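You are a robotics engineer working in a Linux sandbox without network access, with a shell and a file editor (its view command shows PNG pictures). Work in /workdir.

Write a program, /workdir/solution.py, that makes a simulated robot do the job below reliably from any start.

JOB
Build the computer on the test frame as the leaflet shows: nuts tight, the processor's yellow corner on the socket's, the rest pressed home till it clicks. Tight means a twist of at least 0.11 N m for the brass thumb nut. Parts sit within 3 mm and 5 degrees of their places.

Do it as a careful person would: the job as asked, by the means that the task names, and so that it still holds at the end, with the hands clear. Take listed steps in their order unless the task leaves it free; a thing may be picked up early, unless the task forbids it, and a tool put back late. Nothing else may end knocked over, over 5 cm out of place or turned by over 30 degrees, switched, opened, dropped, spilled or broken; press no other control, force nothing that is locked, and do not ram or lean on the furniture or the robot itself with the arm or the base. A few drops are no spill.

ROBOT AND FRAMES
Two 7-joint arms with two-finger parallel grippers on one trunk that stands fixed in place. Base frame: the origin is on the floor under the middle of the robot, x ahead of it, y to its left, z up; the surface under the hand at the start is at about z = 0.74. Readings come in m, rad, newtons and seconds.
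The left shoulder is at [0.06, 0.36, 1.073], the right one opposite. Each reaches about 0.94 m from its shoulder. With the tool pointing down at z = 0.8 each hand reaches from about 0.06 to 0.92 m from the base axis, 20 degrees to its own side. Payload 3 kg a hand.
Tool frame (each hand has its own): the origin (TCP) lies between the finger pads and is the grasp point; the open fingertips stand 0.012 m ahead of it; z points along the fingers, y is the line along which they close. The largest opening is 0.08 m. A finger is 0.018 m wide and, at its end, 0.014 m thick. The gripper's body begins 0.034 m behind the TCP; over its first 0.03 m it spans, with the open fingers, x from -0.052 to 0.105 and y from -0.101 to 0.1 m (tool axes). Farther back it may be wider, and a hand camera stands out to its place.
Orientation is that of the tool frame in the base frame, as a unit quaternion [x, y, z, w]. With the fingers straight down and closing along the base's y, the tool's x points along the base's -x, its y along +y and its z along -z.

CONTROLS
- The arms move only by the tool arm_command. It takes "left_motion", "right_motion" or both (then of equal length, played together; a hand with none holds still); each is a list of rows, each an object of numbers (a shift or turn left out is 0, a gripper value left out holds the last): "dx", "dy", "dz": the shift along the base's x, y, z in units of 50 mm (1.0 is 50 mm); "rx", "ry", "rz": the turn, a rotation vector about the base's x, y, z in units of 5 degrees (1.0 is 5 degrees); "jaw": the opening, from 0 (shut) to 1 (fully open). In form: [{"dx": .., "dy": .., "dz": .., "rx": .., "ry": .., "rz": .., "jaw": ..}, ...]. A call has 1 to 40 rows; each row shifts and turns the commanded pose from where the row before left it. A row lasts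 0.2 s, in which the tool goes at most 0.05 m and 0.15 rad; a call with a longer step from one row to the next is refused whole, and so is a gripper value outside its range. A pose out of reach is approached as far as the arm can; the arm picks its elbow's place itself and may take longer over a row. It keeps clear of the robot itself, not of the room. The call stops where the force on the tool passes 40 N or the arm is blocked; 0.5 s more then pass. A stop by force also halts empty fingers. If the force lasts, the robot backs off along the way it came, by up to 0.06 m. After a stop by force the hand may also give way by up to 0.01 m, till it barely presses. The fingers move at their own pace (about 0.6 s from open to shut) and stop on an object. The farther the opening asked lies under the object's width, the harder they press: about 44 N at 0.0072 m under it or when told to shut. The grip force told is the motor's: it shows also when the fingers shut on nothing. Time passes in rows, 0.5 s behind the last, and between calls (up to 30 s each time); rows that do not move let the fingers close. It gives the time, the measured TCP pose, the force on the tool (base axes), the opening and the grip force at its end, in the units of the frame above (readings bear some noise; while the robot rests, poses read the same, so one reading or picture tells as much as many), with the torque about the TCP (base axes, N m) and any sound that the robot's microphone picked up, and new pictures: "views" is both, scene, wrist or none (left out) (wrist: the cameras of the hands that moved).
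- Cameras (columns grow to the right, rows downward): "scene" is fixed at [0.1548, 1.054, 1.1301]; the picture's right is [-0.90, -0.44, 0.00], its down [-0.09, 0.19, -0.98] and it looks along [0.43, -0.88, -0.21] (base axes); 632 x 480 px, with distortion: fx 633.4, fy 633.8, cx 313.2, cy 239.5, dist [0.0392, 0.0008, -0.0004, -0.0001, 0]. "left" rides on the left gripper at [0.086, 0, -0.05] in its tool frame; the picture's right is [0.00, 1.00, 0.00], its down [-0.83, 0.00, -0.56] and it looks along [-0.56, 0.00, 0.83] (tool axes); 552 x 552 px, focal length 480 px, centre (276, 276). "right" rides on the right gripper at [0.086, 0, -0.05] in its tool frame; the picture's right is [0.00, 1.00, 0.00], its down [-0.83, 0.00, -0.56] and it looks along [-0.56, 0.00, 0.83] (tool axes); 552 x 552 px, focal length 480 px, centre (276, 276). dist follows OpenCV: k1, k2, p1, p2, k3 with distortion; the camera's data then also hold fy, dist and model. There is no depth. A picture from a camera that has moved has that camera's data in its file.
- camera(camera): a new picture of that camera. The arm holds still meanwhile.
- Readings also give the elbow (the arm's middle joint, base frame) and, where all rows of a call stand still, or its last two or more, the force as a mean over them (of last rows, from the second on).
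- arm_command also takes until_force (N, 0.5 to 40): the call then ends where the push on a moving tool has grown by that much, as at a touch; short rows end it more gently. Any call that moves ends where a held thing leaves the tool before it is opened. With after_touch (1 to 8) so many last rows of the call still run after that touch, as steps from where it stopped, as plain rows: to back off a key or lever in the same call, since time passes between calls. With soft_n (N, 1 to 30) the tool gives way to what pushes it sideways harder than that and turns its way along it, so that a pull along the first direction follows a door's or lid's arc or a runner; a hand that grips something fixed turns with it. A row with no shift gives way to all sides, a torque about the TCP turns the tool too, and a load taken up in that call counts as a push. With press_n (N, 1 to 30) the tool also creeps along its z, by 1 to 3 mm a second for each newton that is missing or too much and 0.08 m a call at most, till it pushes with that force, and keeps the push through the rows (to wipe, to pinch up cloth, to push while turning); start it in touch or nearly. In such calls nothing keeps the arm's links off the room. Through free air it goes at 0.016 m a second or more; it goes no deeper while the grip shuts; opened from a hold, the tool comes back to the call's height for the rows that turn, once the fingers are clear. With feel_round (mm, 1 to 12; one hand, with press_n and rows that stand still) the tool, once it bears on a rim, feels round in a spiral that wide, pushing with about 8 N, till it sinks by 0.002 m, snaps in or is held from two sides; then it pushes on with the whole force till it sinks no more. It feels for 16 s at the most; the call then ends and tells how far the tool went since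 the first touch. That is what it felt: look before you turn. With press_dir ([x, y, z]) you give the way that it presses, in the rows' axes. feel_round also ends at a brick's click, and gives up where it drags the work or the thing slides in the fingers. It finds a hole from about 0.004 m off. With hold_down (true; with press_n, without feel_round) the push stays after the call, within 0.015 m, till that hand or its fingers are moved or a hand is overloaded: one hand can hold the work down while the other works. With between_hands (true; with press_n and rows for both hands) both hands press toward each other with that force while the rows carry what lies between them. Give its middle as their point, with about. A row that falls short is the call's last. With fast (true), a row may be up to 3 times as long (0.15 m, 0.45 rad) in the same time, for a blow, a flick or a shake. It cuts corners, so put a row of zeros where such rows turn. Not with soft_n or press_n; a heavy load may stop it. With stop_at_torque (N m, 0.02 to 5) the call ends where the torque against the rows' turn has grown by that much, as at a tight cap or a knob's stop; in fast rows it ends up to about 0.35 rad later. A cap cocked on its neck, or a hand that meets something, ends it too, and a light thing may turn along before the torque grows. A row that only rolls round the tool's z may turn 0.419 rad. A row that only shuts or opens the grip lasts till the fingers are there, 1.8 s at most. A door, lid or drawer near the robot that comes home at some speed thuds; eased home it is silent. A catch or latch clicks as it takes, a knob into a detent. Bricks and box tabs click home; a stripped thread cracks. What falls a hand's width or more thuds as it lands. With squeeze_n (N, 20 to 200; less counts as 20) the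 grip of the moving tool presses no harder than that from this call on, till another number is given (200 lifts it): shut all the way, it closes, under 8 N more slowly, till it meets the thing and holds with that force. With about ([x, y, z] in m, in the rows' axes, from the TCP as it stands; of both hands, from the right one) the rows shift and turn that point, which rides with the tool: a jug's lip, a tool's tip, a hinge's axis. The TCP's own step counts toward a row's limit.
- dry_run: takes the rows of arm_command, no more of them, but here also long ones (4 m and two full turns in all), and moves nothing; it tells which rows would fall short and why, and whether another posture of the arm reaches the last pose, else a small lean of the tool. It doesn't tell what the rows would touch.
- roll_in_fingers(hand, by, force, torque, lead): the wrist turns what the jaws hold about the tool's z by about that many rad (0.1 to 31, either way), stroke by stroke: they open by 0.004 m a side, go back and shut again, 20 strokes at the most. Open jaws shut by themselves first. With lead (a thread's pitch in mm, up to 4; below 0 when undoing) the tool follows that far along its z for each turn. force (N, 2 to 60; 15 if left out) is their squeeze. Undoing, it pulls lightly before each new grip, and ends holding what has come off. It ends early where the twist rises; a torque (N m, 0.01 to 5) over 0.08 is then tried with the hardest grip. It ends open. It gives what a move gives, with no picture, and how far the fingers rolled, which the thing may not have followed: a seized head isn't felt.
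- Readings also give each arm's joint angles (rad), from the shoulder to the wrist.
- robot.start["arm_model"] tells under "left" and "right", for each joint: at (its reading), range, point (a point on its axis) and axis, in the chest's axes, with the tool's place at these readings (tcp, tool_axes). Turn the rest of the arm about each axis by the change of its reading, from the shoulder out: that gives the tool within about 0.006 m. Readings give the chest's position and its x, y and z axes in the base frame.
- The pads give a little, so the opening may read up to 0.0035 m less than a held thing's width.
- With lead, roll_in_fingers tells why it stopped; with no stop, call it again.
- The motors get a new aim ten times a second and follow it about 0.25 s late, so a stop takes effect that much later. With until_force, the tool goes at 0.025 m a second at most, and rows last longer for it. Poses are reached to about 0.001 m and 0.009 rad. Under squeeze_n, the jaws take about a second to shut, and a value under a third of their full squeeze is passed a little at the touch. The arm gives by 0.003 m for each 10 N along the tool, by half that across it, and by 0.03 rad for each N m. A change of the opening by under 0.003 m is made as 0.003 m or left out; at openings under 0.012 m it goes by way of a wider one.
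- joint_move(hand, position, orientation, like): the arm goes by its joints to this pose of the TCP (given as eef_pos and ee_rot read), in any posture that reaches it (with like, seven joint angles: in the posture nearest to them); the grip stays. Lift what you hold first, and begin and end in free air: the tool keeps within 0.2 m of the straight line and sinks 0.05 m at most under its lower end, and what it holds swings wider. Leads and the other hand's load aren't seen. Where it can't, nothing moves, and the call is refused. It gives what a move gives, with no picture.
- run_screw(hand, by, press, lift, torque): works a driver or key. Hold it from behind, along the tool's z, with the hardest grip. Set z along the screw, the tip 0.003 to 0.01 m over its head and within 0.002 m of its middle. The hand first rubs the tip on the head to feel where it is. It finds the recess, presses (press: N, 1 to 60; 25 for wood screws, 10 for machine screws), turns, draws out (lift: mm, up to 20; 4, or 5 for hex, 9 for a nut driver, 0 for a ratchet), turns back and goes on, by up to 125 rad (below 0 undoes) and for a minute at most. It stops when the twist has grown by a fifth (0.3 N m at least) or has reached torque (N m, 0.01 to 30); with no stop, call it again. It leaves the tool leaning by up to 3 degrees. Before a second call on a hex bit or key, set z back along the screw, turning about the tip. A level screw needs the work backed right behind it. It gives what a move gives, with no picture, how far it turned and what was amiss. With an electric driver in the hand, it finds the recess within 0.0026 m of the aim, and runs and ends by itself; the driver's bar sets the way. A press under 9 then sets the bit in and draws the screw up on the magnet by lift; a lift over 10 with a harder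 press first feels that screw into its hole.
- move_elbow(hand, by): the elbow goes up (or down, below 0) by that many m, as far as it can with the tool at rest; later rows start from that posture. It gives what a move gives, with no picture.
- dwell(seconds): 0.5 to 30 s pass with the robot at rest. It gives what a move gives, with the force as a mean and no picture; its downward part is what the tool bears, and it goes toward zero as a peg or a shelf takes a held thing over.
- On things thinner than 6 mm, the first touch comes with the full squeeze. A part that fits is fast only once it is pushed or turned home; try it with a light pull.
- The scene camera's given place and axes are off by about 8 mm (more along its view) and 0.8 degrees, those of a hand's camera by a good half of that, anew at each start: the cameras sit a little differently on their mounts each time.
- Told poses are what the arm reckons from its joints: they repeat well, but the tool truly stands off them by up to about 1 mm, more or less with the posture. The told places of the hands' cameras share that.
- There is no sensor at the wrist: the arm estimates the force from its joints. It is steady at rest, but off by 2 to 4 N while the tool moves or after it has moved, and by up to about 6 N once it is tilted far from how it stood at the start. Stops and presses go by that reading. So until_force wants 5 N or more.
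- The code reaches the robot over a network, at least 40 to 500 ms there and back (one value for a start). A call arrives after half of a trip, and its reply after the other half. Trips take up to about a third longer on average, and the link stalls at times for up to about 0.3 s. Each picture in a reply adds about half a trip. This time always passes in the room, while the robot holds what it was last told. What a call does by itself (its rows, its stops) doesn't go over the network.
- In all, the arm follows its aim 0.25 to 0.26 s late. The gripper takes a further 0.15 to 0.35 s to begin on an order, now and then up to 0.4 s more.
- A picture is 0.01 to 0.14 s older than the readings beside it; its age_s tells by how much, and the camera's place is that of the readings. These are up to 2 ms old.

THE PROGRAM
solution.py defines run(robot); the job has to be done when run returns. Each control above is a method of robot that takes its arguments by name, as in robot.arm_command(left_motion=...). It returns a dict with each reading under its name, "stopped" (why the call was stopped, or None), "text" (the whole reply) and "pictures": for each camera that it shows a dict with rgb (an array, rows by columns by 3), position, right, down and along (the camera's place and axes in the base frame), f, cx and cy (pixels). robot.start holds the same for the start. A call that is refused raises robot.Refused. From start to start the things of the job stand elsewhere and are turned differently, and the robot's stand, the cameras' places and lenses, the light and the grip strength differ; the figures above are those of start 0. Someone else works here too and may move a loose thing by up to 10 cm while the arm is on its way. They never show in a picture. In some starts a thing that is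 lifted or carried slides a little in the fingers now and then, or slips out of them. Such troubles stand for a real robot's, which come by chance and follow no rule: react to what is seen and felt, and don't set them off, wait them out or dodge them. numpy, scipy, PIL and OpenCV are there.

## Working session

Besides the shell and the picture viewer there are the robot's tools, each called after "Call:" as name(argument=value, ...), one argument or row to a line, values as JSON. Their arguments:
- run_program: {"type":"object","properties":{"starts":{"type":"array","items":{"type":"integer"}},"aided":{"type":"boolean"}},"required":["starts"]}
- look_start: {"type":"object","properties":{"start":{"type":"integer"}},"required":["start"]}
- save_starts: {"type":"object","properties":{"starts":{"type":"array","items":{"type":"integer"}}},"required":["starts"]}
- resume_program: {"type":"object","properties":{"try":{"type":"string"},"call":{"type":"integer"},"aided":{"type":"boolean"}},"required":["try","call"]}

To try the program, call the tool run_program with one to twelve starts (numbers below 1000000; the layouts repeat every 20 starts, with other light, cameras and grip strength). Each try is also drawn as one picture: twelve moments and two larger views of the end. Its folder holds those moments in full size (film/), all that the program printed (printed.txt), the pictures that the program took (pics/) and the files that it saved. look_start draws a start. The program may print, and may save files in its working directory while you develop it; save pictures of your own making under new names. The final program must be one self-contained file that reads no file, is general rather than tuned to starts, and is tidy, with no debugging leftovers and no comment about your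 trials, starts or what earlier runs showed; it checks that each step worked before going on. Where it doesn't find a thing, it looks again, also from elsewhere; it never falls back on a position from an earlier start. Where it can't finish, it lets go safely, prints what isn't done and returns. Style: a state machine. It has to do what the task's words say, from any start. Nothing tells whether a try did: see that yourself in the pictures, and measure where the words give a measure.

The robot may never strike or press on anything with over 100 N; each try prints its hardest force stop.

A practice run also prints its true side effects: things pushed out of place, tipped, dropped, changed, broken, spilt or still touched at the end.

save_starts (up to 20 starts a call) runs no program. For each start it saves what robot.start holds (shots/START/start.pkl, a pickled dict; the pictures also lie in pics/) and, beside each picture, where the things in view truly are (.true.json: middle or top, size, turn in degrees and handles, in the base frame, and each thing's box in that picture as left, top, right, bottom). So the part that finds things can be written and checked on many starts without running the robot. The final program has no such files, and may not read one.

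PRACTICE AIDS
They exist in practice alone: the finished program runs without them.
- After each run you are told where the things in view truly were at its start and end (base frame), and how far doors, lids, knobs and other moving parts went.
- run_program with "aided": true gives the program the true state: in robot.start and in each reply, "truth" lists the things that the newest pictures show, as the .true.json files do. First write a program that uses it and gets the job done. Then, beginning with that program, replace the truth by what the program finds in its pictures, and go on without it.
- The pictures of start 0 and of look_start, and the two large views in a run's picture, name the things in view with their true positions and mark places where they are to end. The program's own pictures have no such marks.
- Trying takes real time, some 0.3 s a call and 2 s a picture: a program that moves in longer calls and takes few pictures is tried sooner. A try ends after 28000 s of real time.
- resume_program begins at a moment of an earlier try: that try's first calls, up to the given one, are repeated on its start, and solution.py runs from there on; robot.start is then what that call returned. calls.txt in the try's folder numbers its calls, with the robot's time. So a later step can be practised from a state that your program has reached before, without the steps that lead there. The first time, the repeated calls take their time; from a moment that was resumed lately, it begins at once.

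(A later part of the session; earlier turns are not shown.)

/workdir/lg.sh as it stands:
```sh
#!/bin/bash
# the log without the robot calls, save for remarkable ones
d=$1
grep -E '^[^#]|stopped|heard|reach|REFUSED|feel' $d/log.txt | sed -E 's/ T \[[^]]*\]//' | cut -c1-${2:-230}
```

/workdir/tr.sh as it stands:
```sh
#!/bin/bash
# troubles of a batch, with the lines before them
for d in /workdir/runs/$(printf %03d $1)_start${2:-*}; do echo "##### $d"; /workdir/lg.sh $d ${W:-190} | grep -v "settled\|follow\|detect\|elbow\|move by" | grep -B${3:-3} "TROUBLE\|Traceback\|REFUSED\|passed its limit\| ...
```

View /workdir/runs/040_start213/film.png

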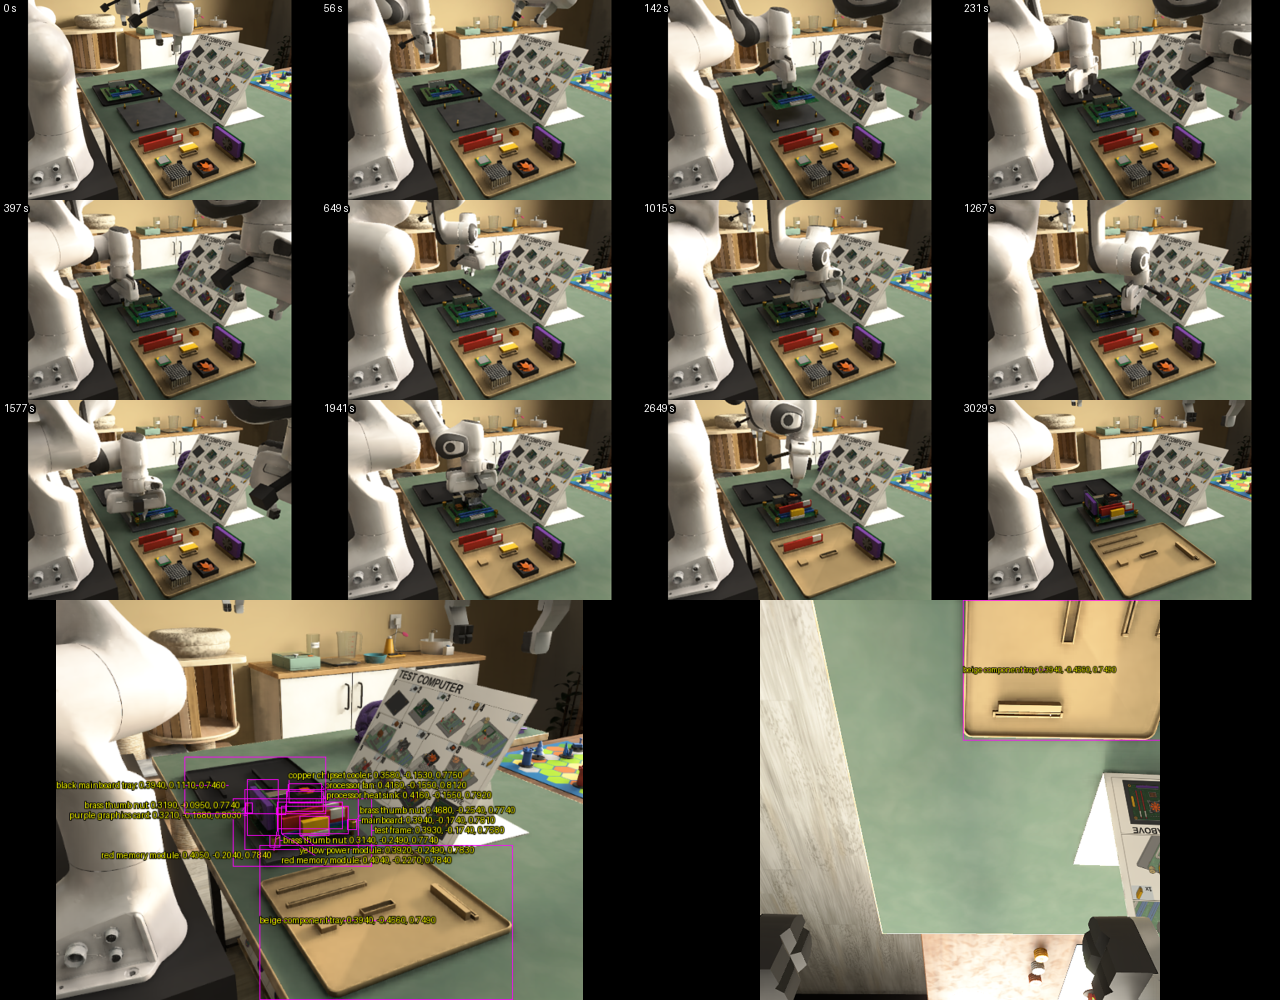

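```bash
cd /workdir; cat tmp/tp_proc.txt; W=230 ./tr.sh 40 213 5 | cut -c1-260
```

```text
40 proc flip [ 485. -265.  753.] r c2.7 rise 60x lean 30 | give take l c0.3 rise -90y lean 45 1s
40 proc up [ 620. -178.  781.] r c0.9 rise -90y lean 0 0s
47 proc flip [ 414. -170.  753.] r c2.8 rise 60x lean 30 | give take l c0.3 rise -90y lean 45 0s
47 proc up [ 471. -116.  779.] r c1.2 rise -90y lean 0 0s
52 proc flip [ 368. -232.  780.] r c2.5 rise 60x lean 30 | give take l c0.2 rise -90y lean 45 1s
52 proc up [ 379. -348.  747.] aside t sink r c0.5 rise -90y lean 0 1s
##### /workdir/runs/040_start213
    examine processor 2v 0.53/0.47 @ 303.39 -465.36 753.95 / -90.78 0.17 0.11 d 0.48 -0.13 0.75 / 0.07 -0.01 0.09 0.1s
    examine processor 2v 0.52/0.45 @ 303.43 -465.29 753.87 / -90.69 0.17 0.02 d 0.04 0.07 -0.07 / 0.00 0.08 0.09 0.1s
    grip -0.17 0.18 0.03 / -0.14 -0.01 0.08 340
    plan processor 0.67 right hold 0.00 0.00 12.40 / 180.00 0.00 0.00 open 49.4 yaw 89 | none | 1.16 right hold 0.00 0.00 12.40 / 180.00 0.00 0.00 open 49.4 yaw 88
== insert:processor try 0 real 1510 call 483
!! TROUBLE insert the processor has slipped out
    examine chipset cooler 2v 0.81/0.80 @ 358.26 -153.44 770.11 / 88.55 -0.09 -0.27 d -0.11 0.06 0.23 / -0.03 0.06 -0.04 0.1s
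    examine chipset cooler 2v 0.81/0.80 @ 358.24 -153.46 770.12 / 88.58 -0.07 -0.21 d -0.02 -0.01 0.01 / -0.02 0.06 0.03 0.1s
    inspect base 2v 0.54/0.53 @ 393.74 -173.86 767.09 / -91.61 0.10 0.07 d -0.00 0.40 0.12 / 0.10 -0.07 0.22 0.2s
    on seat chipset cooler 0.60 -0.06 0.93 / -179.81 -0.07 -0.21 0.81
== push:chipset cooler try 0 real 1796 call 542
#551 t=1873 r arm_ motion=2 views=none | 357.7 -153.8 795.6 ypr 88.2 0.0 0.0 F [0.3, -1.1, 0.4] w 0.0/1 heard: snap stopped in row 2 (right hand): the force on the tool passed its limit at 40 N (the readings are from after the sto
    examine power module 1v 0.58 @ 404.86 -423.35 750.45 / 65.99 89.94 157.71 d -0.39 0.24 0.70 / 0.05 -0.02 0.17 0.4s
    examine power module 2v 0.55/0.51 @ 404.82 -423.36 750.73 / 18.88 89.86 110.63 d -0.04 -0.01 0.28 / -0.01 -0.11 -0.03 0.1s
    examine power module 2v 0.56/0.51 @ 404.83 -423.36 750.72 / 11.01 89.79 102.77 d 0.01 -0.00 -0.01 / -0.00 -0.08 -0.01 0.1s
    grip 0.41 0.41 -0.26 / 0.09 -0.21 -0.39 372
    plan power module 1.96 right hold -10.27 22.62 16.85 / 90.00 0.00 -90.00 open 46.7 yaw -2 | none | none
== set_aside:power module try 0 real 1993 call 680
#683 t=2133 r arm_ motion=29 | 280.9 -64.5 811.2 ypr -1.9 -0.1 0.0 F [0.3, -1.5, 2.3] w 0.0/26 stopped in row 17 (right hand): the held thing left the tool; the commanded pose is now the measured one
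!! TROUBLE set_aside the right hand was stopped on its way
    examine power module 2v 0.49/0.48 @ 249.35 -108.96 746.31 / 33.87 89.67 113.70 d -0.04 0.05 0.15 / 0.02 0.00 -0.01 0.1s
    grip -0.12 0.35 0.07 / 0.01 1.09 -0.19 371
    plan power module 2.58 right hold -10.86 -30.95 16.85 / -46.00 0.00 90.00 open 46.7 yaw -170 | 0.72 left hold 0.00 0.00 33.00 / -90.00 0.00 0.00 open 23.4 yaw -44 | 1.47 left hold 0.00 0.00 33.00 / -90.00 0.00 0.00 open 23.4 y
== hand_over:power module try 1 real 2198 call 723
#724 t=2281 r arm_ motion=39 | 230.9 -94.2 957.1 ypr -176.6 41.4 0.2 F [-1.2, -0.2, -0.7] w 32.6/33 right hand out of reach, approached as far as the arm can: row 8 (row 8: joint 2, 4 at its end (1 is at the shoulder); short by 0.
!! TROUBLE hand_over the right hand was stopped on its way
    held 0.02 0.06 -0.64 / -0.01 0.32 -0.02 0.36
    insert base 3v 0.35/0.19 @ 394.11 -173.46 764.30 / -91.71 -0.03 -0.06 d -0.02 -0.21 0.25 / -0.03 0.06 -0.00 0.3s
    on seat memory module 0.01 -1.74 9.01 / 0.24 -0.10 0.14 0.56
#815 t=2460 r arm_ motion=3 ress_n=16 ss_dir=[0, 0, -1] _round=2 | 372.2 -203.8 800.6 ypr -1.4 -0.9 -0.2 F [-0.2, -0.1, 0.6] w 5.4/33 the right tool went since the first touch: [-0.0012, 0.0002, -0.0036] stopped in row 3 (right ha
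    on seat memory module -0.16 -2.70 5.25 / 0.35 -0.21 0.60 0.56
!! TROUBLE insert the memory module does not go in
    held 0.02 0.06 -0.64 / -0.01 0.32 -0.02 0.36
    insert base 3v 0.43/0.35 @ 393.69 -174.37 765.13 / -91.94 0.08 -0.05 d -0.42 -0.91 0.83 / 0.08 0.05 -0.24 0.4s
    on seat memory module -0.56 0.57 4.76 / 0.13 0.14 0.48 0.56
    on seat memory module -0.70 0.44 4.24 / 0.01 0.13 0.25 0.56
    on seat memory module -1.36 -2.07 5.08 / 0.57 -1.46 1.07 0.56
!! TROUBLE insert the memory module does not go in
    examine memory module 2v 0.31/0.25 @ 408.46 -205.21 772.84 / -90.82 -0.02 0.35 d -0.51 -0.26 0.80 / 0.04 -0.12 -0.07 0.1s
    examine memory module 2v 0.30/0.24 @ 408.51 -205.20 772.80 / -90.83 0.00 0.41 d 0.05 0.01 -0.03 / 0.02 -0.06 -0.01 0.1s
    inspect base 2v 0.39/0.29 @ 393.74 -173.60 766.50 / -91.87 0.07 0.03 d -0.40 0.53 0.98 / 0.07 -0.03 0.12 0.2s
    on seat memory module 0.06 4.81 3.35 / 0.36 -0.12 2.50 0.4
== push:memory module try 2 real 2481 call 855
!! TROUBLE push the memory module does not click
    examine memory module 2v 0.43/0.34 @ 405.42 -207.93 773.09 / -91.51 -0.03 2.58 d 0.74 0.45 -1.03 / 0.04 -0.08 -0.05 0.1s
    examine memory module 2v 0.44/0.37 @ 405.48 -207.87 773.04 / -91.53 0.04 2.66 d 0.06 0.06 -0.05 / 0.07 -0.09 -0.03 0.1s
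    inspect base 2v 0.47/0.38 @ 393.82 -173.62 767.07 / -91.65 -0.02 -0.03 d -0.28 0.41 0.57 / -0.02 0.03 -0.00 0.2s
    on seat memory module 2.90 0.64 4.97 / 0.11 0.04 2.66 0.44
== push:memory module try 3 real 2515 call 874
!! TROUBLE push the memory module does not click
    examine graphics card 2v 0.48/0.41 @ 321.42 -169.44 767.74 / -91.74 0.08 0.06 d -0.01 0.03 0.04 / 0.02 -0.01 0.01 0.1s
    inspect base 2v 0.59/0.54 @ 393.79 -174.23 767.05 / -91.60 0.02 0.01 d -0.44 -0.22 0.04 / 0.02 -0.01 0.12 0.1s
    on seat graphics card -0.07 -0.28 0.09 / -0.14 0.08 0.06 0.48
== choose:graphics card try 0 real 3262 call 1057
== finish: try 0 real 3262 call 1057
END real 3270
```

```bash
cd /workdir && ./lg.sh runs/040_start213 230 | grep -v "settled\|follow\|detect\|elbow" | awk '/== find:memory/{c++} c>=1' | head -120 | cut -c1-235; cat lg.sh
```

```text
== find:memory module try 0 real 2286 call 778
== pick:memory module try 0 real 2293 call 782
    measure_base base 2v 0.37/0.32 @ 394.13 -173.25 764.05 / -91.71 0.03 -0.03 d -0.26 0.32 -0.26 / 0.03 0.03 -0.17 0.9s
    examine memory module 1v 0.62 @ 340.04 -360.38 746.31 / -91.00 0.01 -0.08 d -1.29 0.56 2.51 / 0.01 0.08 -0.15 0.4s
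    examine memory module 2v 0.55/0.48 @ 339.81 -360.44 746.28 / -90.96 0.09 -0.18 d -0.23 -0.06 -0.02 / 0.08 0.10 0.04 0.1s
    examine memory module 2v 0.56/0.49 @ 339.77 -360.41 746.33 / -90.95 0.16 -0.21 d -0.05 0.02 0.04 / 0.07 0.03 0.01 0.1s
    grip 0.02 0.06 -0.64 / -0.01 0.32 -0.02 324
    plan memory module 0.54 right hold 0.00 -30.00 31.00 / 90.00 0.00 0.00 open 17.6 yaw -1 | none | 1.82 right hold 0.00 -30.00 31.00 / 90.00 0.00 0.00 open 17.6 yaw -2
== insert:memory module try 0 real 2323 call 799
#801 t=2426 r move by=0.3 | 375.5 -203.9 846.5 ypr -1.5 -0.5 0.0 F [-0.7, -1.9, 0.4] w 5.4/33 right hand out of reach, approached as far as the arm can: row 1
    held 0.02 0.06 -0.64 / -0.01 0.32 -0.02 0.47
    held 0.02 0.06 -0.64 / -0.01 0.32 -0.02 0.36
    insert base 3v 0.35/0.19 @ 394.11 -173.46 764.30 / -91.71 -0.03 -0.06 d -0.02 -0.21 0.25 / -0.03 0.06 -0.00 0.3s
    on seat memory module 0.01 -1.74 9.01 / 0.24 -0.10 0.14 0.56
#815 t=2460 r arm_ motion=3 ress_n=16 ss_dir=[0, 0, -1] _round=2 | 372.2 -203.8 800.6 ypr -1.4 -0.9 -0.2 F [-0.2, -0.1, 0.6] w 5.4/33 the right tool went since the first touch: [-0.0012, 0.0002, -0.0036] stopped in row 3 (right ha
    on seat memory module -0.16 -2.70 5.25 / 0.35 -0.21 0.60 0.56
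!! TROUBLE insert the memory module does not go in
== recover:memory module try 1 real 2377 call 815
    plan memory module 0.54 right hold 0.00 -30.00 31.00 / 90.00 0.00 0.00 open 17.6 yaw -1 | none | 1.82 right hold 0.00 -30.00 31.00 / 90.00 0.00 0.00 open 17.6 yaw -2
== insert:memory module try 1 real 2379 call 816
    held 0.02 0.06 -0.64 / -0.01 0.32 -0.02 0.39
    held 0.02 0.06 -0.64 / -0.01 0.32 -0.02 0.36
    insert base 3v 0.43/0.35 @ 393.69 -174.37 765.13 / -91.94 0.08 -0.05 d -0.42 -0.91 0.83 / 0.08 0.05 -0.24 0.4s
    on seat memory module -0.56 0.57 4.76 / 0.13 0.14 0.48 0.56
    on seat memory module -0.70 0.44 4.24 / 0.01 0.13 0.25 0.56
    on seat memory module -1.36 -2.07 5.08 / 0.57 -1.46 1.07 0.56
!! TROUBLE insert the memory module does not go in
== recover:memory module try 2 real 2436 call 832
    plan memory module 0.54 right hold 0.00 -30.00 31.00 / 90.00 0.00 0.00 open 17.6 yaw -1 | none | 1.82 right hold 0.00 -30.00 31.00 / 90.00 0.00 0.00 open 17.6 yaw -2
== insert:memory module try 2 real 2439 call 833
    held 0.02 0.06 -0.64 / -0.01 0.32 -0.02 0.38
    held 0.02 0.06 -0.64 / -0.01 0.32 -0.02 0.32
    insert base 3v 0.45/0.34 @ 394.14 -174.13 765.52 / -91.99 0.11 -0.05 d 0.45 0.24 0.38 / 0.11 0.04 -0.05 0.3s
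    on seat memory module -0.50 -0.09 4.83 / 0.29 0.01 0.02 0.56
    on seat memory module -0.80 -0.24 2.29 / 0.29 0.02 0.14 0.56
== inspect:memory module try 2 real 2475 call 850
    examine memory module 1v 0.46 @ 408.97 -204.95 772.04 / -90.74 -0.06 0.23 d 4.13 -0.23 3.23 / -0.08 -0.09 0.96 0.5s
    examine memory module 2v 0.31/0.25 @ 408.46 -205.21 772.84 / -90.82 -0.02 0.35 d -0.51 -0.26 0.80 / 0.04 -0.12 -0.07 0.1s
    examine memory module 2v 0.30/0.24 @ 408.51 -205.20 772.80 / -90.83 0.00 0.41 d 0.05 0.01 -0.03 / 0.02 -0.06 -0.01 0.1s
    inspect base 2v 0.39/0.29 @ 393.74 -173.60 766.50 / -91.87 0.07 0.03 d -0.40 0.53 0.98 / 0.07 -0.03 0.12 0.2s
    on seat memory module 0.06 4.81 3.35 / 0.36 -0.12 2.50 0.4
== push:memory module try 2 real 2481 call 855
!! TROUBLE push the memory module does not click
== recover:memory module try 3 real 2498 call 866
== inspect:memory module try 3 real 2506 call 870
    examine memory module 1v 0.49 @ 404.68 -208.38 774.12 / -91.46 -0.07 2.50 d -1.73 -0.40 3.27 / 0.05 0.00 0.28 0.8s
    examine memory module 2v 0.43/0.34 @ 405.42 -207.93 773.09 / -91.51 -0.03 2.58 d 0.74 0.45 -1.03 / 0.04 -0.08 -0.05 0.1s
    examine memory module 2v 0.44/0.37 @ 405.48 -207.87 773.04 / -91.53 0.04 2.66 d 0.06 0.06 -0.05 / 0.07 -0.09 -0.03 0.1s
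    inspect base 2v 0.47/0.38 @ 393.82 -173.62 767.07 / -91.65 -0.02 -0.03 d -0.28 0.41 0.57 / -0.02 0.03 -0.00 0.2s
    on seat memory module 2.90 0.64 4.97 / 0.11 0.04 2.66 0.44
== push:memory module try 3 real 2515 call 874
!! TROUBLE push the memory module does not click
== recover:memory module try 4 real 2534 call 888
== find:memory module try 4 real 2534 call 888
    track 3 [[ 406. -207.  792.] t4 0.61] [[ 411. -208.  793.] t4 0.42] [[ 365. -207.  789.] t3 0.26] [[ 369. -202.  792.] t19 0.23] [[ 373. -206.  835.] t91 0.11] [[ 364. -206.  827.] t42 0.09] 92s []
    track 6 [[ 405. -207.  793.] t6 0.63] [[ 411. -208.  793.] t4 0.41] [[ 415. -209.  790.] t2 0.33] [[ 406. -213.  793.] t21 0.29] [[ 401. -204.  792.] t16 0.27] [[ 370. -206.  790.] t4 0.23] 55s []
== pick:memory module try 4 real 2724 call 904
    measure_base base 2v 0.47/0.46 @ 393.99 -173.96 766.99 / -91.71 0.05 -0.05 d -0.45 0.09 -0.08 / 0.05 0.05 -0.09 0.8s
    examine memory module 1v 0.62 @ 406.52 -205.12 772.42 / -91.76 4.91 3.53 d -0.12 0.05 -0.39 / -0.04 -0.01 -0.19 0.5s
    examine memory module 2v 0.59/0.55 @ 406.27 -204.92 772.44 / -91.67 4.90 3.35 d -0.25 0.20 0.02 / -0.01 0.19 0.11 0.1s
    examine memory module 2v 0.59/0.56 @ 406.05 -204.87 772.58 / -91.63 4.91 3.27 d -0.22 0.05 0.14 / 0.02 0.08 0.05 0.1s
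    grip 0.17 0.11 -0.35 / 0.03 0.10 0.07 296
    plan memory module 1.02 right hold 0.00 -47.00 31.00 / 90.00 0.00 0.00 open 17.6 yaw -2 | none | 1.09 right hold 0.00 -47.00 31.00 / 90.00 0.00 0.00 open 17.6 yaw -2
== insert:memory module try 4 real 2766 call 919
    held 0.17 0.11 -0.35 / 0.03 0.10 0.07 0.54
    held 0.17 0.11 -0.35 / 0.03 0.10 0.07 0.56
    insert base 3v 0.41/0.38 @ 394.08 -173.73 767.11 / -91.72 0.08 -0.02 d 0.09 0.24 0.11 / 0.08 0.02 -0.01 0.4s
    on seat memory module 0.03 -0.34 6.24 / -0.07 0.32 0.36 0.59
    on seat memory module 0.18 -1.46 1.15 / -0.07 0.09 0.13 0.59
== inspect:memory module try 4 real 2797 call 928
    examine memory module 1v 0.45 @ 406.90 -205.03 772.24 / -90.88 -0.02 0.19 d 3.22 0.18 2.98 / -0.11 -0.05 0.91 0.4s
    examine memory module 2v 0.31/0.18 @ 406.91 -205.20 772.53 / -90.92 -0.15 0.31 d 0.02 -0.17 0.28 / -0.14 -0.12 -0.04 0.1s
    examine memory module 2v 0.32/0.24 @ 406.90 -205.28 772.74 / -90.92 -0.23 0.40 d -0.01 -0.08 0.21 / -0.07 -0.09 0.00 0.1s
    inspect base 2v 0.45/0.41 @ 393.93 -173.86 767.29 / -91.73 -0.03 0.00 d -0.15 -0.13 0.19 / -0.03 -0.00 -0.02 0.2s
    on seat memory module 0.02 1.92 4.45 / 0.81 -0.23 0.40 0.32
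== push:memory module try 4 real 2807 call 933
#943 t=2745 r arm_ motion=2 views=none | 408.2 -204.8 812.7 ypr -1.7 -0.3 -0.1 F [2.4, -2.3, 9.8] w 0.0/26 heard: snap
== inspect:memory module try 4 real 2824 call 944
    examine memory module 1v 0.56 @ 404.67 -204.85 768.20 / -91.92 -0.22 0.40 d -2.23 0.44 0.20 / 0.01 0.00 -1.01 0.4s
    examine memory module 2v 0.51/0.44 @ 405.01 -204.94 768.39 / -92.02 -0.23 0.29 d 0.34 -0.10 0.19 / -0.01 0.11 -0.10 0.1s
    examine memory module 2v 0.51/0.46 @ 405.02 -204.97 768.39 / -92.04 -0.23 0.29 d 0.01 -0.03 0.00 / -0.00 -0.00 -0.02 0.1s
    inspect base 2v 0.40/0.37 @ 393.92 -173.87 767.07 / -91.69 -0.00 0.07 d -0.01 -0.02 -0.22 / -0.00 -0.07 0.04 0.2s
    on seat memory module -0.25 0.01 0.32 / -0.35 -0.23 0.29 0.51
== choose:memory module try 4 real 2833 call 949
== find:memory module try 0 real 2833 call 949
    track 3 [[ 340. -401.  765.] t0 0.76] [[ 341. -406.  766.] t21 0.51] [[ 305. -401.  765.] t0 0.16] [[ 265. -400.  766.] t0 0.15] [[ 347. -401.  795.] t179 0.12] [[ 394. -326.  883.] t129 0.00] 91s []
    track 6 [[ 340. -401.  766.] t1 0.65] [[ 346. -401.  765.] t0 0.41] [[ 341. -406.  766.] t21 0.29] [[ 328. -401.  765.] t0 0.22] [[ 305. -400.  766.] t0 0.15] 46s []
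== pick:memory module try 0 real 3005 call 966
    measure_base base 2v 0.56/0.51 @ 394.62 -173.93 766.99 / -91.75 0.08 0.07 d 0.70 -0.06 -0.08 / 0.08 -0.07 -0.07 0.7s
    examine memory module 1v 0.63 @ 340.61 -401.33 745.49 / -90.95 0.31 -0.28 d 0.52 -0.72 -0.40 / -0.13 -0.03 -0.24 1.0s
    examine memory module 2v 0.55/0.50 @ 340.92 -400.91 745.93 / -90.85 0.28 -0.13 d 0.31 0.42 0.45 / -0.04 -0.15 0.10 0.1s
    examine memory module 2v 0.54/0.51 @ 341.03 -400.88 746.03 / -90.84 0.26 -0.08 d 0.11 0.03 0.10 / -0.01 -0.05 0.00 0.1s
    grip -0.13 0.25 -0.19 / 0.23 -0.19 -0.00 305
    plan memory module 0.32 right hold 0.00 27.00 31.00 / -90.00 0.00 0.00 open 17.6 yaw 179 | none | 3.19 right hold 0.00 27.00 31.00 / -90.00 0.00 0.00 open 8.8 yaw 178
== insert:memory module try 0 real 3055 call 981
    held -0.13 0.25 -0.19 / 0.23 -0.19 -0.00 0.56
    held -0.13 0.25 -0.19 / 0.23 -0.19 -0.00 0.56
    insert base 3v 0.56/0.52 @ 394.28 -173.96 766.79 / -91.81 0.11 0.06 d -0.34 -0.03 -0.20 / 0.10 -0.07 -0.05 0.3s
    on seat memory module 0.15 0.64 6.34 / -0.02 0.00 -0.07 0.54
    on seat memory module -0.12 1.45 1.33 / -0.02 -0.11 0.16 0.54
== inspect:memory module try 0 real 3110 call 995
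    examine memory module 1v 0.63 @ 405.95 -227.72 768.76 / -91.30 -0.16 0.08 d -0.11 -0.48 -0.36 / -0.05 0.08 0.53 1.0s
    examine memory module 2v 0.51/0.38 @ 405.85 -227.65 768.76 / -91.42 -0.10 -0.13 d -0.09 0.07 0.00 / 0.06 0.21 -0.12 0.1s
    examine memory module 2v 0.51/0.39 @ 405.73 -227.61 768.82 / -91.47 -0.04 -0.30 d -0.13 0.04 0.06 / 0.07 0.17 -0.05 0.2s
    inspect base 2v 0.39/0.35 @ 394.09 -173.83 766.57 / -91.79 0.13 -0.00 d -0.18 0.13 -0.22 / 0.13 -0.00 0.02 0.2s
    on seat memory module 0.12 0.73 2.14 / -0.12 -0.09 -1.57 0.6
== push:memory module try 0 real 3121 call 1000
#1009 t=2932 r arm_ motion=2 views=none | 405.6 -227.1 813.2 ypr 88.4 0.0 0.0 F [-2.0, -1.5, 9.6] w 0.0/26 heard: snap
== inspect:memory module try 0 real 3140 call 1010
    examine memory module 1v 0.72 @ 404.06 -228.08 770.46 / -91.32 -0.10 -1.56 d -1.10 -0.76 1.95 / -0.00 -0.01 0.59 0.4s
    examine memory module 2v 0.64/0.63 @ 404.01 -227.00 768.80 / -91.56 -0.19 -1.25 d -0.05 1.08 -1.66 / -0.10 -0.30 -0.25 0.1s
    examine memory module 2v 0.68/0.65 @ 403.98 -226.99 768.73 / -91.60 -0.27 -1.19 d -0.04 0.01 -0.07 / -0.08 -0.06 -0.04 0.1s
    inspect base 2v 0.49/0.48 @ 393.47 -173.78 766.48 / -91.64 0.14 -0.03 d -0.62 0.05 -0.09 / 0.14 0.03 0.14 0.2s
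    on seat memory module -0.11 0.03 1.25 / 0.04 -0.27 -1.19 0.68
== choose:memory module try 0 real 3150 call 1015
== find:graphics card try 0 real 3150 call 1015
== pick:graphics card try 0 real 3161 call 1019
    measure_base base 2v 0.58/0.57 @ 394.42 -173.86 766.74 / -91.71 0.02 0.01 d 0.94 -0.08 0.26 / 0.02 -0.01 -0.07 0.7s
    examine graphics card 1v 0.45 @ 498.00 -504.04 744.37 / -90.84 -0.11 0.37 d 0.11 2.88 0.87 / -0.12 -0.37 -0.19 0.4s
    examine graphics card 2v 0.40/0.33 @ 497.70 -504.19 745.15 / -90.84 -0.11 0.69 d -0.30 -0.15 0.78 / -0.00 -0.32 0.00 0.1s
#!/bin/bash
# the log without the robot calls, save for remarkable ones
d=$1
grep -E '^[^#]|stopped|heard|reach|REFUSED|feel' $d/log.txt | sed -E 's/ T \[[^]]*\]//' | cut -c1-${2:-230}
```

```bash
cd /workdir && for s in 213 215 201 218; do echo "== $s"; grep -E "(measure_base|insert|inspect) base|calibrated" runs/040_start$s/log.txt | awk '{ if ($1=="calibrated") printf "CAL(%s) ",$7; else printf "%s%s:%s(%s) ", substr($1,1,1),substr($1,4,1),$8,$4 }'; echo; done; ./lg.sh runs/040_start213 200 | grep -v "settled\|follow\|detect\|elbow" | awk '/== hand_over:power/{c++} /== find:memory/{d++} c>=1&&d==0' | cut -c1-200
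```

```text
== 213
CAL(754.35) ms:765.34(0.61/0.61) ie:765.43(0.61/0.55) ip:765.54(0.53/0.52) ip:765.70(0.43/0.40) CAL(766.95) ms:767.08(0.56/0.54) ie:767.11(0.54/0.37) ip:767.02(0.46/0.43) ip:767.10(0.60/0.58) ms:766.97(0.61/0.60) ie:766.77(0.60/0.42) ip:766.90(0.53/0.49) ip:767.10(0.49/0.48) ms:765.51(0.60/0.55) ie:765.35(0.59/0.43) ip:764.61(0.51/0.45) ip:764.79(0.53/0.50) ms:766.72(0.53/0.50) ip:766.83(0.47/0.46) ms:767.10(0.59/0.57) ie:766.96(0.57/0.47) ip:767.09(0.54/0.53) ip:767.18(0.52/0.50) ms:766.99(0.60/0.57) ie:766.64(0.59/0.50) ip:766.75(0.65/0.65) ip:766.87(0.61/0.61) ms:766.86(0.55/0.51) ie:766.67(0.53/0.45) ip:766.94(0.49/0.47) ip:766.95(0.51/0.48) ms:765.30(0.57/0.54) ie:764.85(0.54/0.39) ip:764.65(0.57/0.53) ip:764.31(0.61/0.57) ms:764.05(0.37/0.32) ie:764.30(0.35/0.19) ie:765.13(0.43/0.35) ie:765.52(0.45/0.34) ip:766.50(0.39/0.29) ip:767.07(0.47/0.38) ms:766.99(0.47/0.46) ie:767.11(0.41/0.38) ip:767.29(0.45/0.41) ip:767.07(0.40/0.37) ms:766.99(0.56/0.51) ie:766.79(0.56/0.52) ip:766.57(0.39/0.35) ip:766.48(0.49/0.48) ms:766.74(0.58/0.57) ie:767.01(0.58/0.52) ip:767.05(0.59/0.54) 
== 215
CAL(755.36) ms:766.19(0.61/0.59) ie:766.34(0.62/0.52) ip:766.43(0.61/0.54) ip:766.37(0.41/0.36) ms:766.33(0.68/0.65) ie:766.19(0.68/0.56) ip:766.44(0.56/0.54) ip:766.53(0.44/0.43) CAL(764.29) ms:764.65(0.61/0.60) ms:766.25(0.57/0.57) ie:766.34(0.56/0.40) ip:766.23(0.48/0.42) ip:766.46(0.48/0.31) ms:765.13(0.50/0.42) ms:764.86(0.51/0.43) ie:764.84(0.52/0.43) ip:764.88(0.52/0.43) ip:764.92(0.49/0.48) ms:764.17(0.58/0.53) ie:764.49(0.57/0.49) ip:764.65(0.49/0.40) ms:764.36(0.57/0.55) ie:764.45(0.55/0.43) ip:764.77(0.50/0.50) ip:764.82(0.51/0.50) ms:764.39(0.55/0.48) ie:764.51(0.55/0.49) ip:764.68(0.55/0.54) ip:764.62(0.60/0.59) ms:764.31(0.55/0.51) ie:764.49(0.54/0.48) ip:764.46(0.50/0.47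) ip:764.05(0.52/0.47) ms:765.56(0.43/0.40) ie:766.01(0.60/0.56) ip:766.34(0.55/0.49) ip:766.41(0.63/0.62) ms:764.82(0.53/0.49) ie:764.84(0.50/0.34) ip:764.46(0.51/0.49) ip:764.85(0.53/0.51) ms:764.76(0.56/0.54) ie:764.48(0.55/0.46) ip:764.45(0.42/0.39) ip:764.08(0.44/0.41) ms:764.41(0.52/0.49) ie:764.42(0.52/0.50) ip:764.57(0.59/0.50) 
== 201
CAL(755.81) ms:766.72(0.64/0.61) ie:766.92(0.63/0.55) ip:766.80(0.59/0.51) ip:767.21(0.47/0.47) ms:766.83(0.64/0.60) ie:766.79(0.64/0.49) ip:767.00(0.52/0.52) ip:767.18(0.52/0.40) CAL(763.29) ms:763.35(0.62/0.62) ie:763.58(0.60/0.45) ip:763.37(0.56/0.56) ip:763.80(0.51/0.49) ms:764.06(0.54/0.45) ie:763.87(0.55/0.46) ip:763.77(0.61/0.60) ip:763.58(0.54/0.50) ms:763.35(0.58/0.58) ie:763.54(0.56/0.55) ip:763.61(0.54/0.49) ms:763.28(0.59/0.58) ie:763.27(0.56/0.43) ip:763.47(0.44/0.43) ip:763.85(0.54/0.53) ms:763.49(0.57/0.51) ie:763.51(0.58/0.53) ip:763.37(0.57/0.47) ip:763.50(0.61/0.53) ms:763.57(0.48/0.46) ie:763.91(0.51/0.47) ip:763.82(0.48/0.45) ip:763.48(0.50/0.44) ms:763.38(0.59/0.57) ie:763.29(0.55/0.42) ip:762.87(0.57/0.50) ip:763.31(0.58/0.57) ms:763.32(0.50/0.49) ie:763.47(0.48/0.32) ip:763.34(0.48/0.44) ip:763.24(0.61/0.58) ms:763.62(0.51/0.47) ie:763.57(0.49/0.45) ip:763.70(0.42/0.40) ip:763.46(0.50/0.47) ms:763.29(0.46/0.36) ie:763.44(0.49/0.45) ip:763.67(0.67/0.65) 
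== 218
CAL(754.26) ms:765.02(0.62/0.61) ie:765.17(0.61/0.56) ip:765.27(0.63/0.55) ip:765.43(0.52/0.50) ms:765.37(0.67/0.63) ie:765.22(0.66/0.58) ip:765.13(0.54/0.54) ip:765.25(0.50/0.37) CAL(764.53) ms:764.79(0.57/0.56) ie:764.91(0.55/0.42) ip:764.80(0.49/0.48) ip:765.20(0.43/0.38) ms:765.14(0.63/0.57) ie:765.14(0.61/0.49) ip:764.62(0.55/0.55) ip:764.88(0.42/0.23) ms:764.70(0.56/0.54) ie:764.85(0.55/0.51) ip:764.81(0.50/0.41) ms:764.56(0.59/0.58) ie:764.87(0.55/0.46) ip:764.82(0.53/0.52) ip:764.82(0.52/0.48) ms:764.67(0.55/0.55) ie:764.76(0.55/0.52) ip:764.60(0.58/0.55) ip:764.79(0.57/0.57) ms:764.78(0.57/0.54) ie:764.84(0.56/0.53) ip:764.89(0.52/0.49) ip:764.97(0.51/0.47) ms:765.08(0.65/0.64) ie:765.19(0.62/0.54) ip:765.38(0.58/0.57) ip:765.10(0.53/0.48) ms:765.01(0.54/0.46) ie:765.01(0.50/0.33) ip:764.88(0.40/0.35) ip:764.64(0.42/0.35) ms:765.03(0.46/0.44) ie:764.95(0.46/0.41) ip:764.86(0.39/0.37) ip:764.46(0.43/0.38) ms:764.73(0.52/0.52) ie:764.85(0.52/0.52) ip:764.86(0.53/0.45) 
== hand_over:power module try 1 real 2198 call 723
#724 t=2281 r arm_ motion=39 | 230.9 -94.2 957.1 ypr -176.6 41.4 0.2 F [-1.2, -0.2, -0.7] w 32.6/33 right hand out of reach, approached as far as the arm can: row 8 (row 8: joint 2, 4 at its end (1 is
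!! TROUBLE hand_over the right hand was stopped on its way
== recover:power module try 2 real 2201 call 724
    plan power module 2.58 right hold -10.86 -30.95 16.85 / -46.00 0.00 90.00 open 46.7 yaw -170 | 0.72 left hold 0.00 0.00 33.00 / -90.00 0.00 0.00 open 23.4 yaw -44 | 1.47 left hold 0.00 0.00 33.00 
== hand_over:power module try 2 real 2206 call 726
#728 t=2290 r move by=0.3 | 366.2 -278.6 956.1 ypr -1.7 -0.1 -0.1 F [-1.0, -1.5, -0.1] w 32.6/33 right hand out of reach, approached as far as the arm can: row 1
    held 0.23 0.49 0.39 / 0.13 -1.30 -0.23 0.42
    examine power module 1v 0.42 @ 353.08 -248.22 937.86 / 43.90 0.36 0.15 d 0.92 -0.20 -2.60 / -0.01 0.02 0.42 0.4s
    examine power module 2v 0.40/0.36 @ 353.12 -247.81 938.67 / 43.76 0.49 0.18 d 0.05 0.41 0.82 / -0.07 0.11 -0.15 0.1s
    examine power module 2v 0.40/0.35 @ 353.10 -247.83 938.69 / 43.77 0.56 0.20 d -0.03 -0.02 0.02 / -0.03 0.06 0.01 0.1s
    grip 0.28 0.06 -0.09 / -0.01 0.38 0.17 327
== insert:power module try 2 real 2244 call 746
    held 0.28 0.06 -0.09 / -0.01 0.38 0.17 0.34
    held 0.28 0.06 -0.09 / -0.01 0.38 0.17 0.34
    insert base 3v 0.54/0.39 @ 394.22 -173.63 764.85 / -91.52 0.03 -0.04 d 0.00 0.35 -0.44 / 0.03 0.04 -0.06 0.3s
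    on seat power module 0.19 0.07 6.44 / -179.68 0.10 -0.30 0.4
== inspect:power module try 2 real 2261 call 754
    examine power module 1v 0.44 @ 392.47 -248.43 771.26 / 88.86 -0.12 -0.35 d 0.18 0.36 -0.53 / 0.22 -0.05 0.06 0.3s
    examine power module 2v 0.41/0.40 @ 392.25 -248.74 772.11 / 88.82 -0.30 -0.51 d -0.22 -0.30 0.85 / 0.17 -0.16 -0.04 0.1s
    examine power module 2v 0.43/0.42 @ 392.33 -248.64 772.05 / 88.81 -0.49 -0.62 d 0.08 0.10 -0.06 / 0.19 -0.12 -0.00 0.1s
    inspect base 2v 0.57/0.53 @ 394.18 -173.50 764.65 / -91.60 0.06 0.05 d -0.03 0.12 -0.20 / 0.06 -0.05 -0.07 0.2s
    on seat power module -0.19 0.38 6.95 / -179.56 -1.12 -0.88 0.5
== push:power module try 2 real 2267 call 760
#772 t=2366 l arm_ motion=2 views=none | 392.3 -249.3 812.4 ypr -1.9 0.0 0.0 F [-0.5, 2.4, 10.6] w 0.0/26 heard: snap
== inspect:power module try 2 real 2280 call 773
    examine power module 1v 0.58 @ 392.85 -247.95 764.43 / 88.57 -1.14 -0.87 d 0.37 0.34 -2.28 / 0.02 0.00 -0.27 0.3s
    examine power module 2v 0.53/0.45 @ 392.43 -248.43 765.00 / 88.68 -1.05 -0.73 d -0.41 -0.48 0.56 / -0.09 0.14 0.11 0.1s
    examine power module 2v 0.53/0.45 @ 392.38 -248.46 765.03 / 88.71 -1.00 -0.63 d -0.06 -0.03 0.03 / -0.05 0.11 0.03 0.1s
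    inspect base 2v 0.61/0.57 @ 394.39 -173.57 764.31 / -91.54 0.06 0.03 d 0.20 -0.06 -0.34 / 0.06 -0.03 0.06 0.2s
    on seat power module -0.08 0.00 0.23 / -179.75 -1.00 -0.63 0.53
== choose:power module try 2 real 2286 call 778
```

```bash
cd /workdir && W=230 ./tr.sh 40 215 4 | cut -c1-240;  W=230 ./tr.sh 40 201 5 | cut -c1-240; W=230 ./tr.sh 40 218 2 | cut -c1-240
```

```text
##### /workdir/runs/040_start215
    measure_base base 2v 0.61/0.60 @ 456.62 -112.19 764.65 / -91.48 0.09 -0.04 d -0.13 0.31 0.35 / 0.03 -0.04 0.03 0.6s
    examine thumb nut 1v 0.60 @ 536.93 192.03 742.61 / -112.48 -0.03 0.00 d -0.71 -1.02 -1.39 / -0.02 0.01 6.01 0.1s
    examine thumb nut 2v 0.31/0.01 @ 536.99 192.16 742.32 / -112.51 -0.05 0.00 d 0.05 0.13 -0.29 / -0.02 0.01 -0.03 0.0s
    examine thumb nut 2v 0.31/0.01 @ 537.00 192.20 742.21 / -112.56 -0.07 -0.00 d 0.01 0.05 -0.11 / -0.02 0.01 -0.05 0.0s
!! TROUBLE pick the thumb nut is not where it was
    examine thumb nut 2v 0.44/0.39 @ 500.14 128.35 743.53 / -60.34 -0.65 0.41 d 0.12 -0.13 -0.48 / -0.00 -0.00 0.17 0.1s
    examine thumb nut 2v 0.46/0.41 @ 500.14 128.33 743.49 / -59.09 -0.66 0.42 d 0.00 -0.02 -0.03 / 0.00 -0.01 1.26 0.1s
    grip -0.19 0.13 -0.49 / 0.04 -0.26 -0.00 365
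#431 t=1440 r arm_ motion=6 | 499.5 128.3 779.8 ypr 30.6 -0.2 -1.1 F [-1.3, -0.8, -1.0] w 0.0/23 stopped in row 5 (right hand): the held thing left the tool; the commanded pose is now the measured one
!! TROUBLE pick the right hand was stopped on its way
    examine power module 2v 0.50/0.39 @ 405.14 -423.92 747.05 / 14.81 89.90 -95.10 d 1.15 0.03 -1.36 / -0.09 0.06 -0.25 0.1s
    examine power module 2v 0.50/0.39 @ 405.09 -423.83 747.58 / -146.22 89.92 104.03 d -0.04 0.09 0.53 / -0.07 0.16 -0.16 0.1s
    grip 0.59 -0.19 -0.19 / -0.12 0.05 0.13 393
    plan power module 2.30 right hold -11.00 12.00 16.85 / -90.00 0.00 90.00 open 36.9 yaw 20 | none | none
== set_aside:processor try 0 real 1698 call 547
    examine chipset cooler 2v 0.71/0.64 @ 420.20 -92.13 767.96 / 88.04 0.00 0.26 d -0.02 0.04 -0.02 / 0.08 0.00 -0.00 0.1s
    inspect base 2v 0.50/0.50 @ 455.47 -112.80 764.77 / -91.78 0.09 0.04 d 0.10 0.34 0.33 / 0.09 -0.05 0.19 0.3s
    on seat chipset cooler 0.44 0.11 1.09 / 179.82 0.00 0.26 0.71
== push:chipset cooler try 0 real 1812 call 623
#633 t=1988 r arm_ motion=2 views=none | 419.7 -91.7 795.1 ypr 88.4 0.0 0.0 F [-0.6, 1.1, 0.0] w 0.2/0 heard: snap stopped in row 2 (right hand): the force on the tool passed its limit at 40 N (the readings are from after the stop
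== inspect:memory module try 0 real 2314 call 877
    examine memory module 1v 0.53 @ 465.35 -143.36 767.93 / -90.98 -0.15 0.27 d -0.49 0.62 0.90 / -0.13 -0.05 0.91 0.7s
    examine memory module 2v 0.36/0.20 @ 465.22 -143.46 767.87 / -91.04 -0.25 0.35 d -0.13 -0.10 -0.06 / -0.10 -0.08 -0.06 0.1s
    examine memory module 2v 0.36/0.20 @ 465.25 -143.52 767.82 / -91.06 -0.33 0.41 d 0.03 -0.07 -0.05 / -0.09 -0.06 -0.02 0.1s
!! TROUBLE inspect the memory module is not where it was
    inspect base 2v 0.59/0.50 @ 456.05 -113.02 764.57 / -92.03 0.05 0.03 d 0.24 -0.01 0.15 / 0.05 -0.04 -0.02 0.1s
    on seat graphics card 0.14 -0.48 0.33 / 0.09 0.01 0.07 0.42
== choose:graphics card try 0 real 2673 call 1007
== finish: try 0 real 2673 call 1007
END real 2679
##### /workdir/runs/040_start201
    examine power module 1v 0.70 @ 461.41 -444.06 747.07 / -128.19 89.95 -82.85 d 1.23 -0.43 -2.68 / -0.04 0.03 -0.19 0.3s
    examine power module 2v 0.60/0.50 @ 461.29 -444.00 747.07 / -97.68 89.90 -52.39 d -0.13 0.05 0.00 / -0.07 -0.02 0.03 0.1s
    examine power module 2v 0.59/0.50 @ 461.26 -443.98 747.02 / -85.93 89.82 -40.64 d -0.03 0.02 -0.05 / -0.08 -0.03 0.00 0.1s
    grip -0.50 0.15 0.68 / 0.25 0.02 -0.56 389
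    plan power module 2.67 right hold -14.50 0.00 -1.08 / 0.00 75.00 180.00 open 64.4 yaw 135 | none | none
== set_aside:power module try 0 real 1684 call 629
#722 t=2229 r arm_ motion=2 views=none | 447.1 -236.6 812.2 ypr 1.4 0.1 -0.1 F [-0.6, -1.0, 12.7] w 0.0/23 heard: snap
== inspect:power module try 1 real 1958 call 723
    examine power module 1v 0.48 @ 441.22 -239.82 770.35 / -88.75 0.13 0.17 d -5.53 -2.57 3.85 / 0.03 -0.02 -0.56 0.4s
    examine power module 2v 0.31/0.12 @ 441.34 -239.68 770.26 / -88.82 0.12 0.17 d 0.12 0.14 -0.09 / -0.00 -0.00 -0.07 0.1s
    examine power module 2v 0.32/0.15 @ 441.38 -239.62 770.14 / -88.81 0.11 0.15 d 0.04 0.05 -0.12 / -0.01 0.02 0.01 0.1s
!! TROUBLE inspect the power module is not where it was
    examine graphics card 2v 0.46/0.42 @ 372.22 -160.82 764.48 / -88.67 -0.03 0.16 d 0.07 -0.08 0.16 / -0.02 -0.01 -0.01 0.1s
    inspect base 2v 0.67/0.65 @ 444.83 -161.48 763.67 / -88.48 0.01 0.02 d 0.39 0.22 0.23 / 0.01 -0.02 -0.11 0.1s
    on seat graphics card 0.12 -0.37 0.21 / -0.19 -0.03 0.16 0.46
== choose:graphics card try 0 real 2242 call 875
== finish: try 0 real 2242 call 875
END real 2249
##### /workdir/runs/040_start218
    on seat chipset cooler -0.04 -0.17 0.89 / -179.85 0.05 -0.20 0.63
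== push:chipset cooler try 0 real 1595 call 574
#581 t=1758 r arm_ motion=2 views=none | 348.1 -148.5 795.1 ypr 93.4 -0.0 0.2 F [1.3, 0.4, -1.2] w 2.2/0 heard: snap stopped in row 2 (right hand): the force on the tool passed its limit at 40 N (the readings are from after the st
== choose:graphics card try 0 real 2090 call 919
== finish: try 0 real 2090 call 919
END real 2097
```

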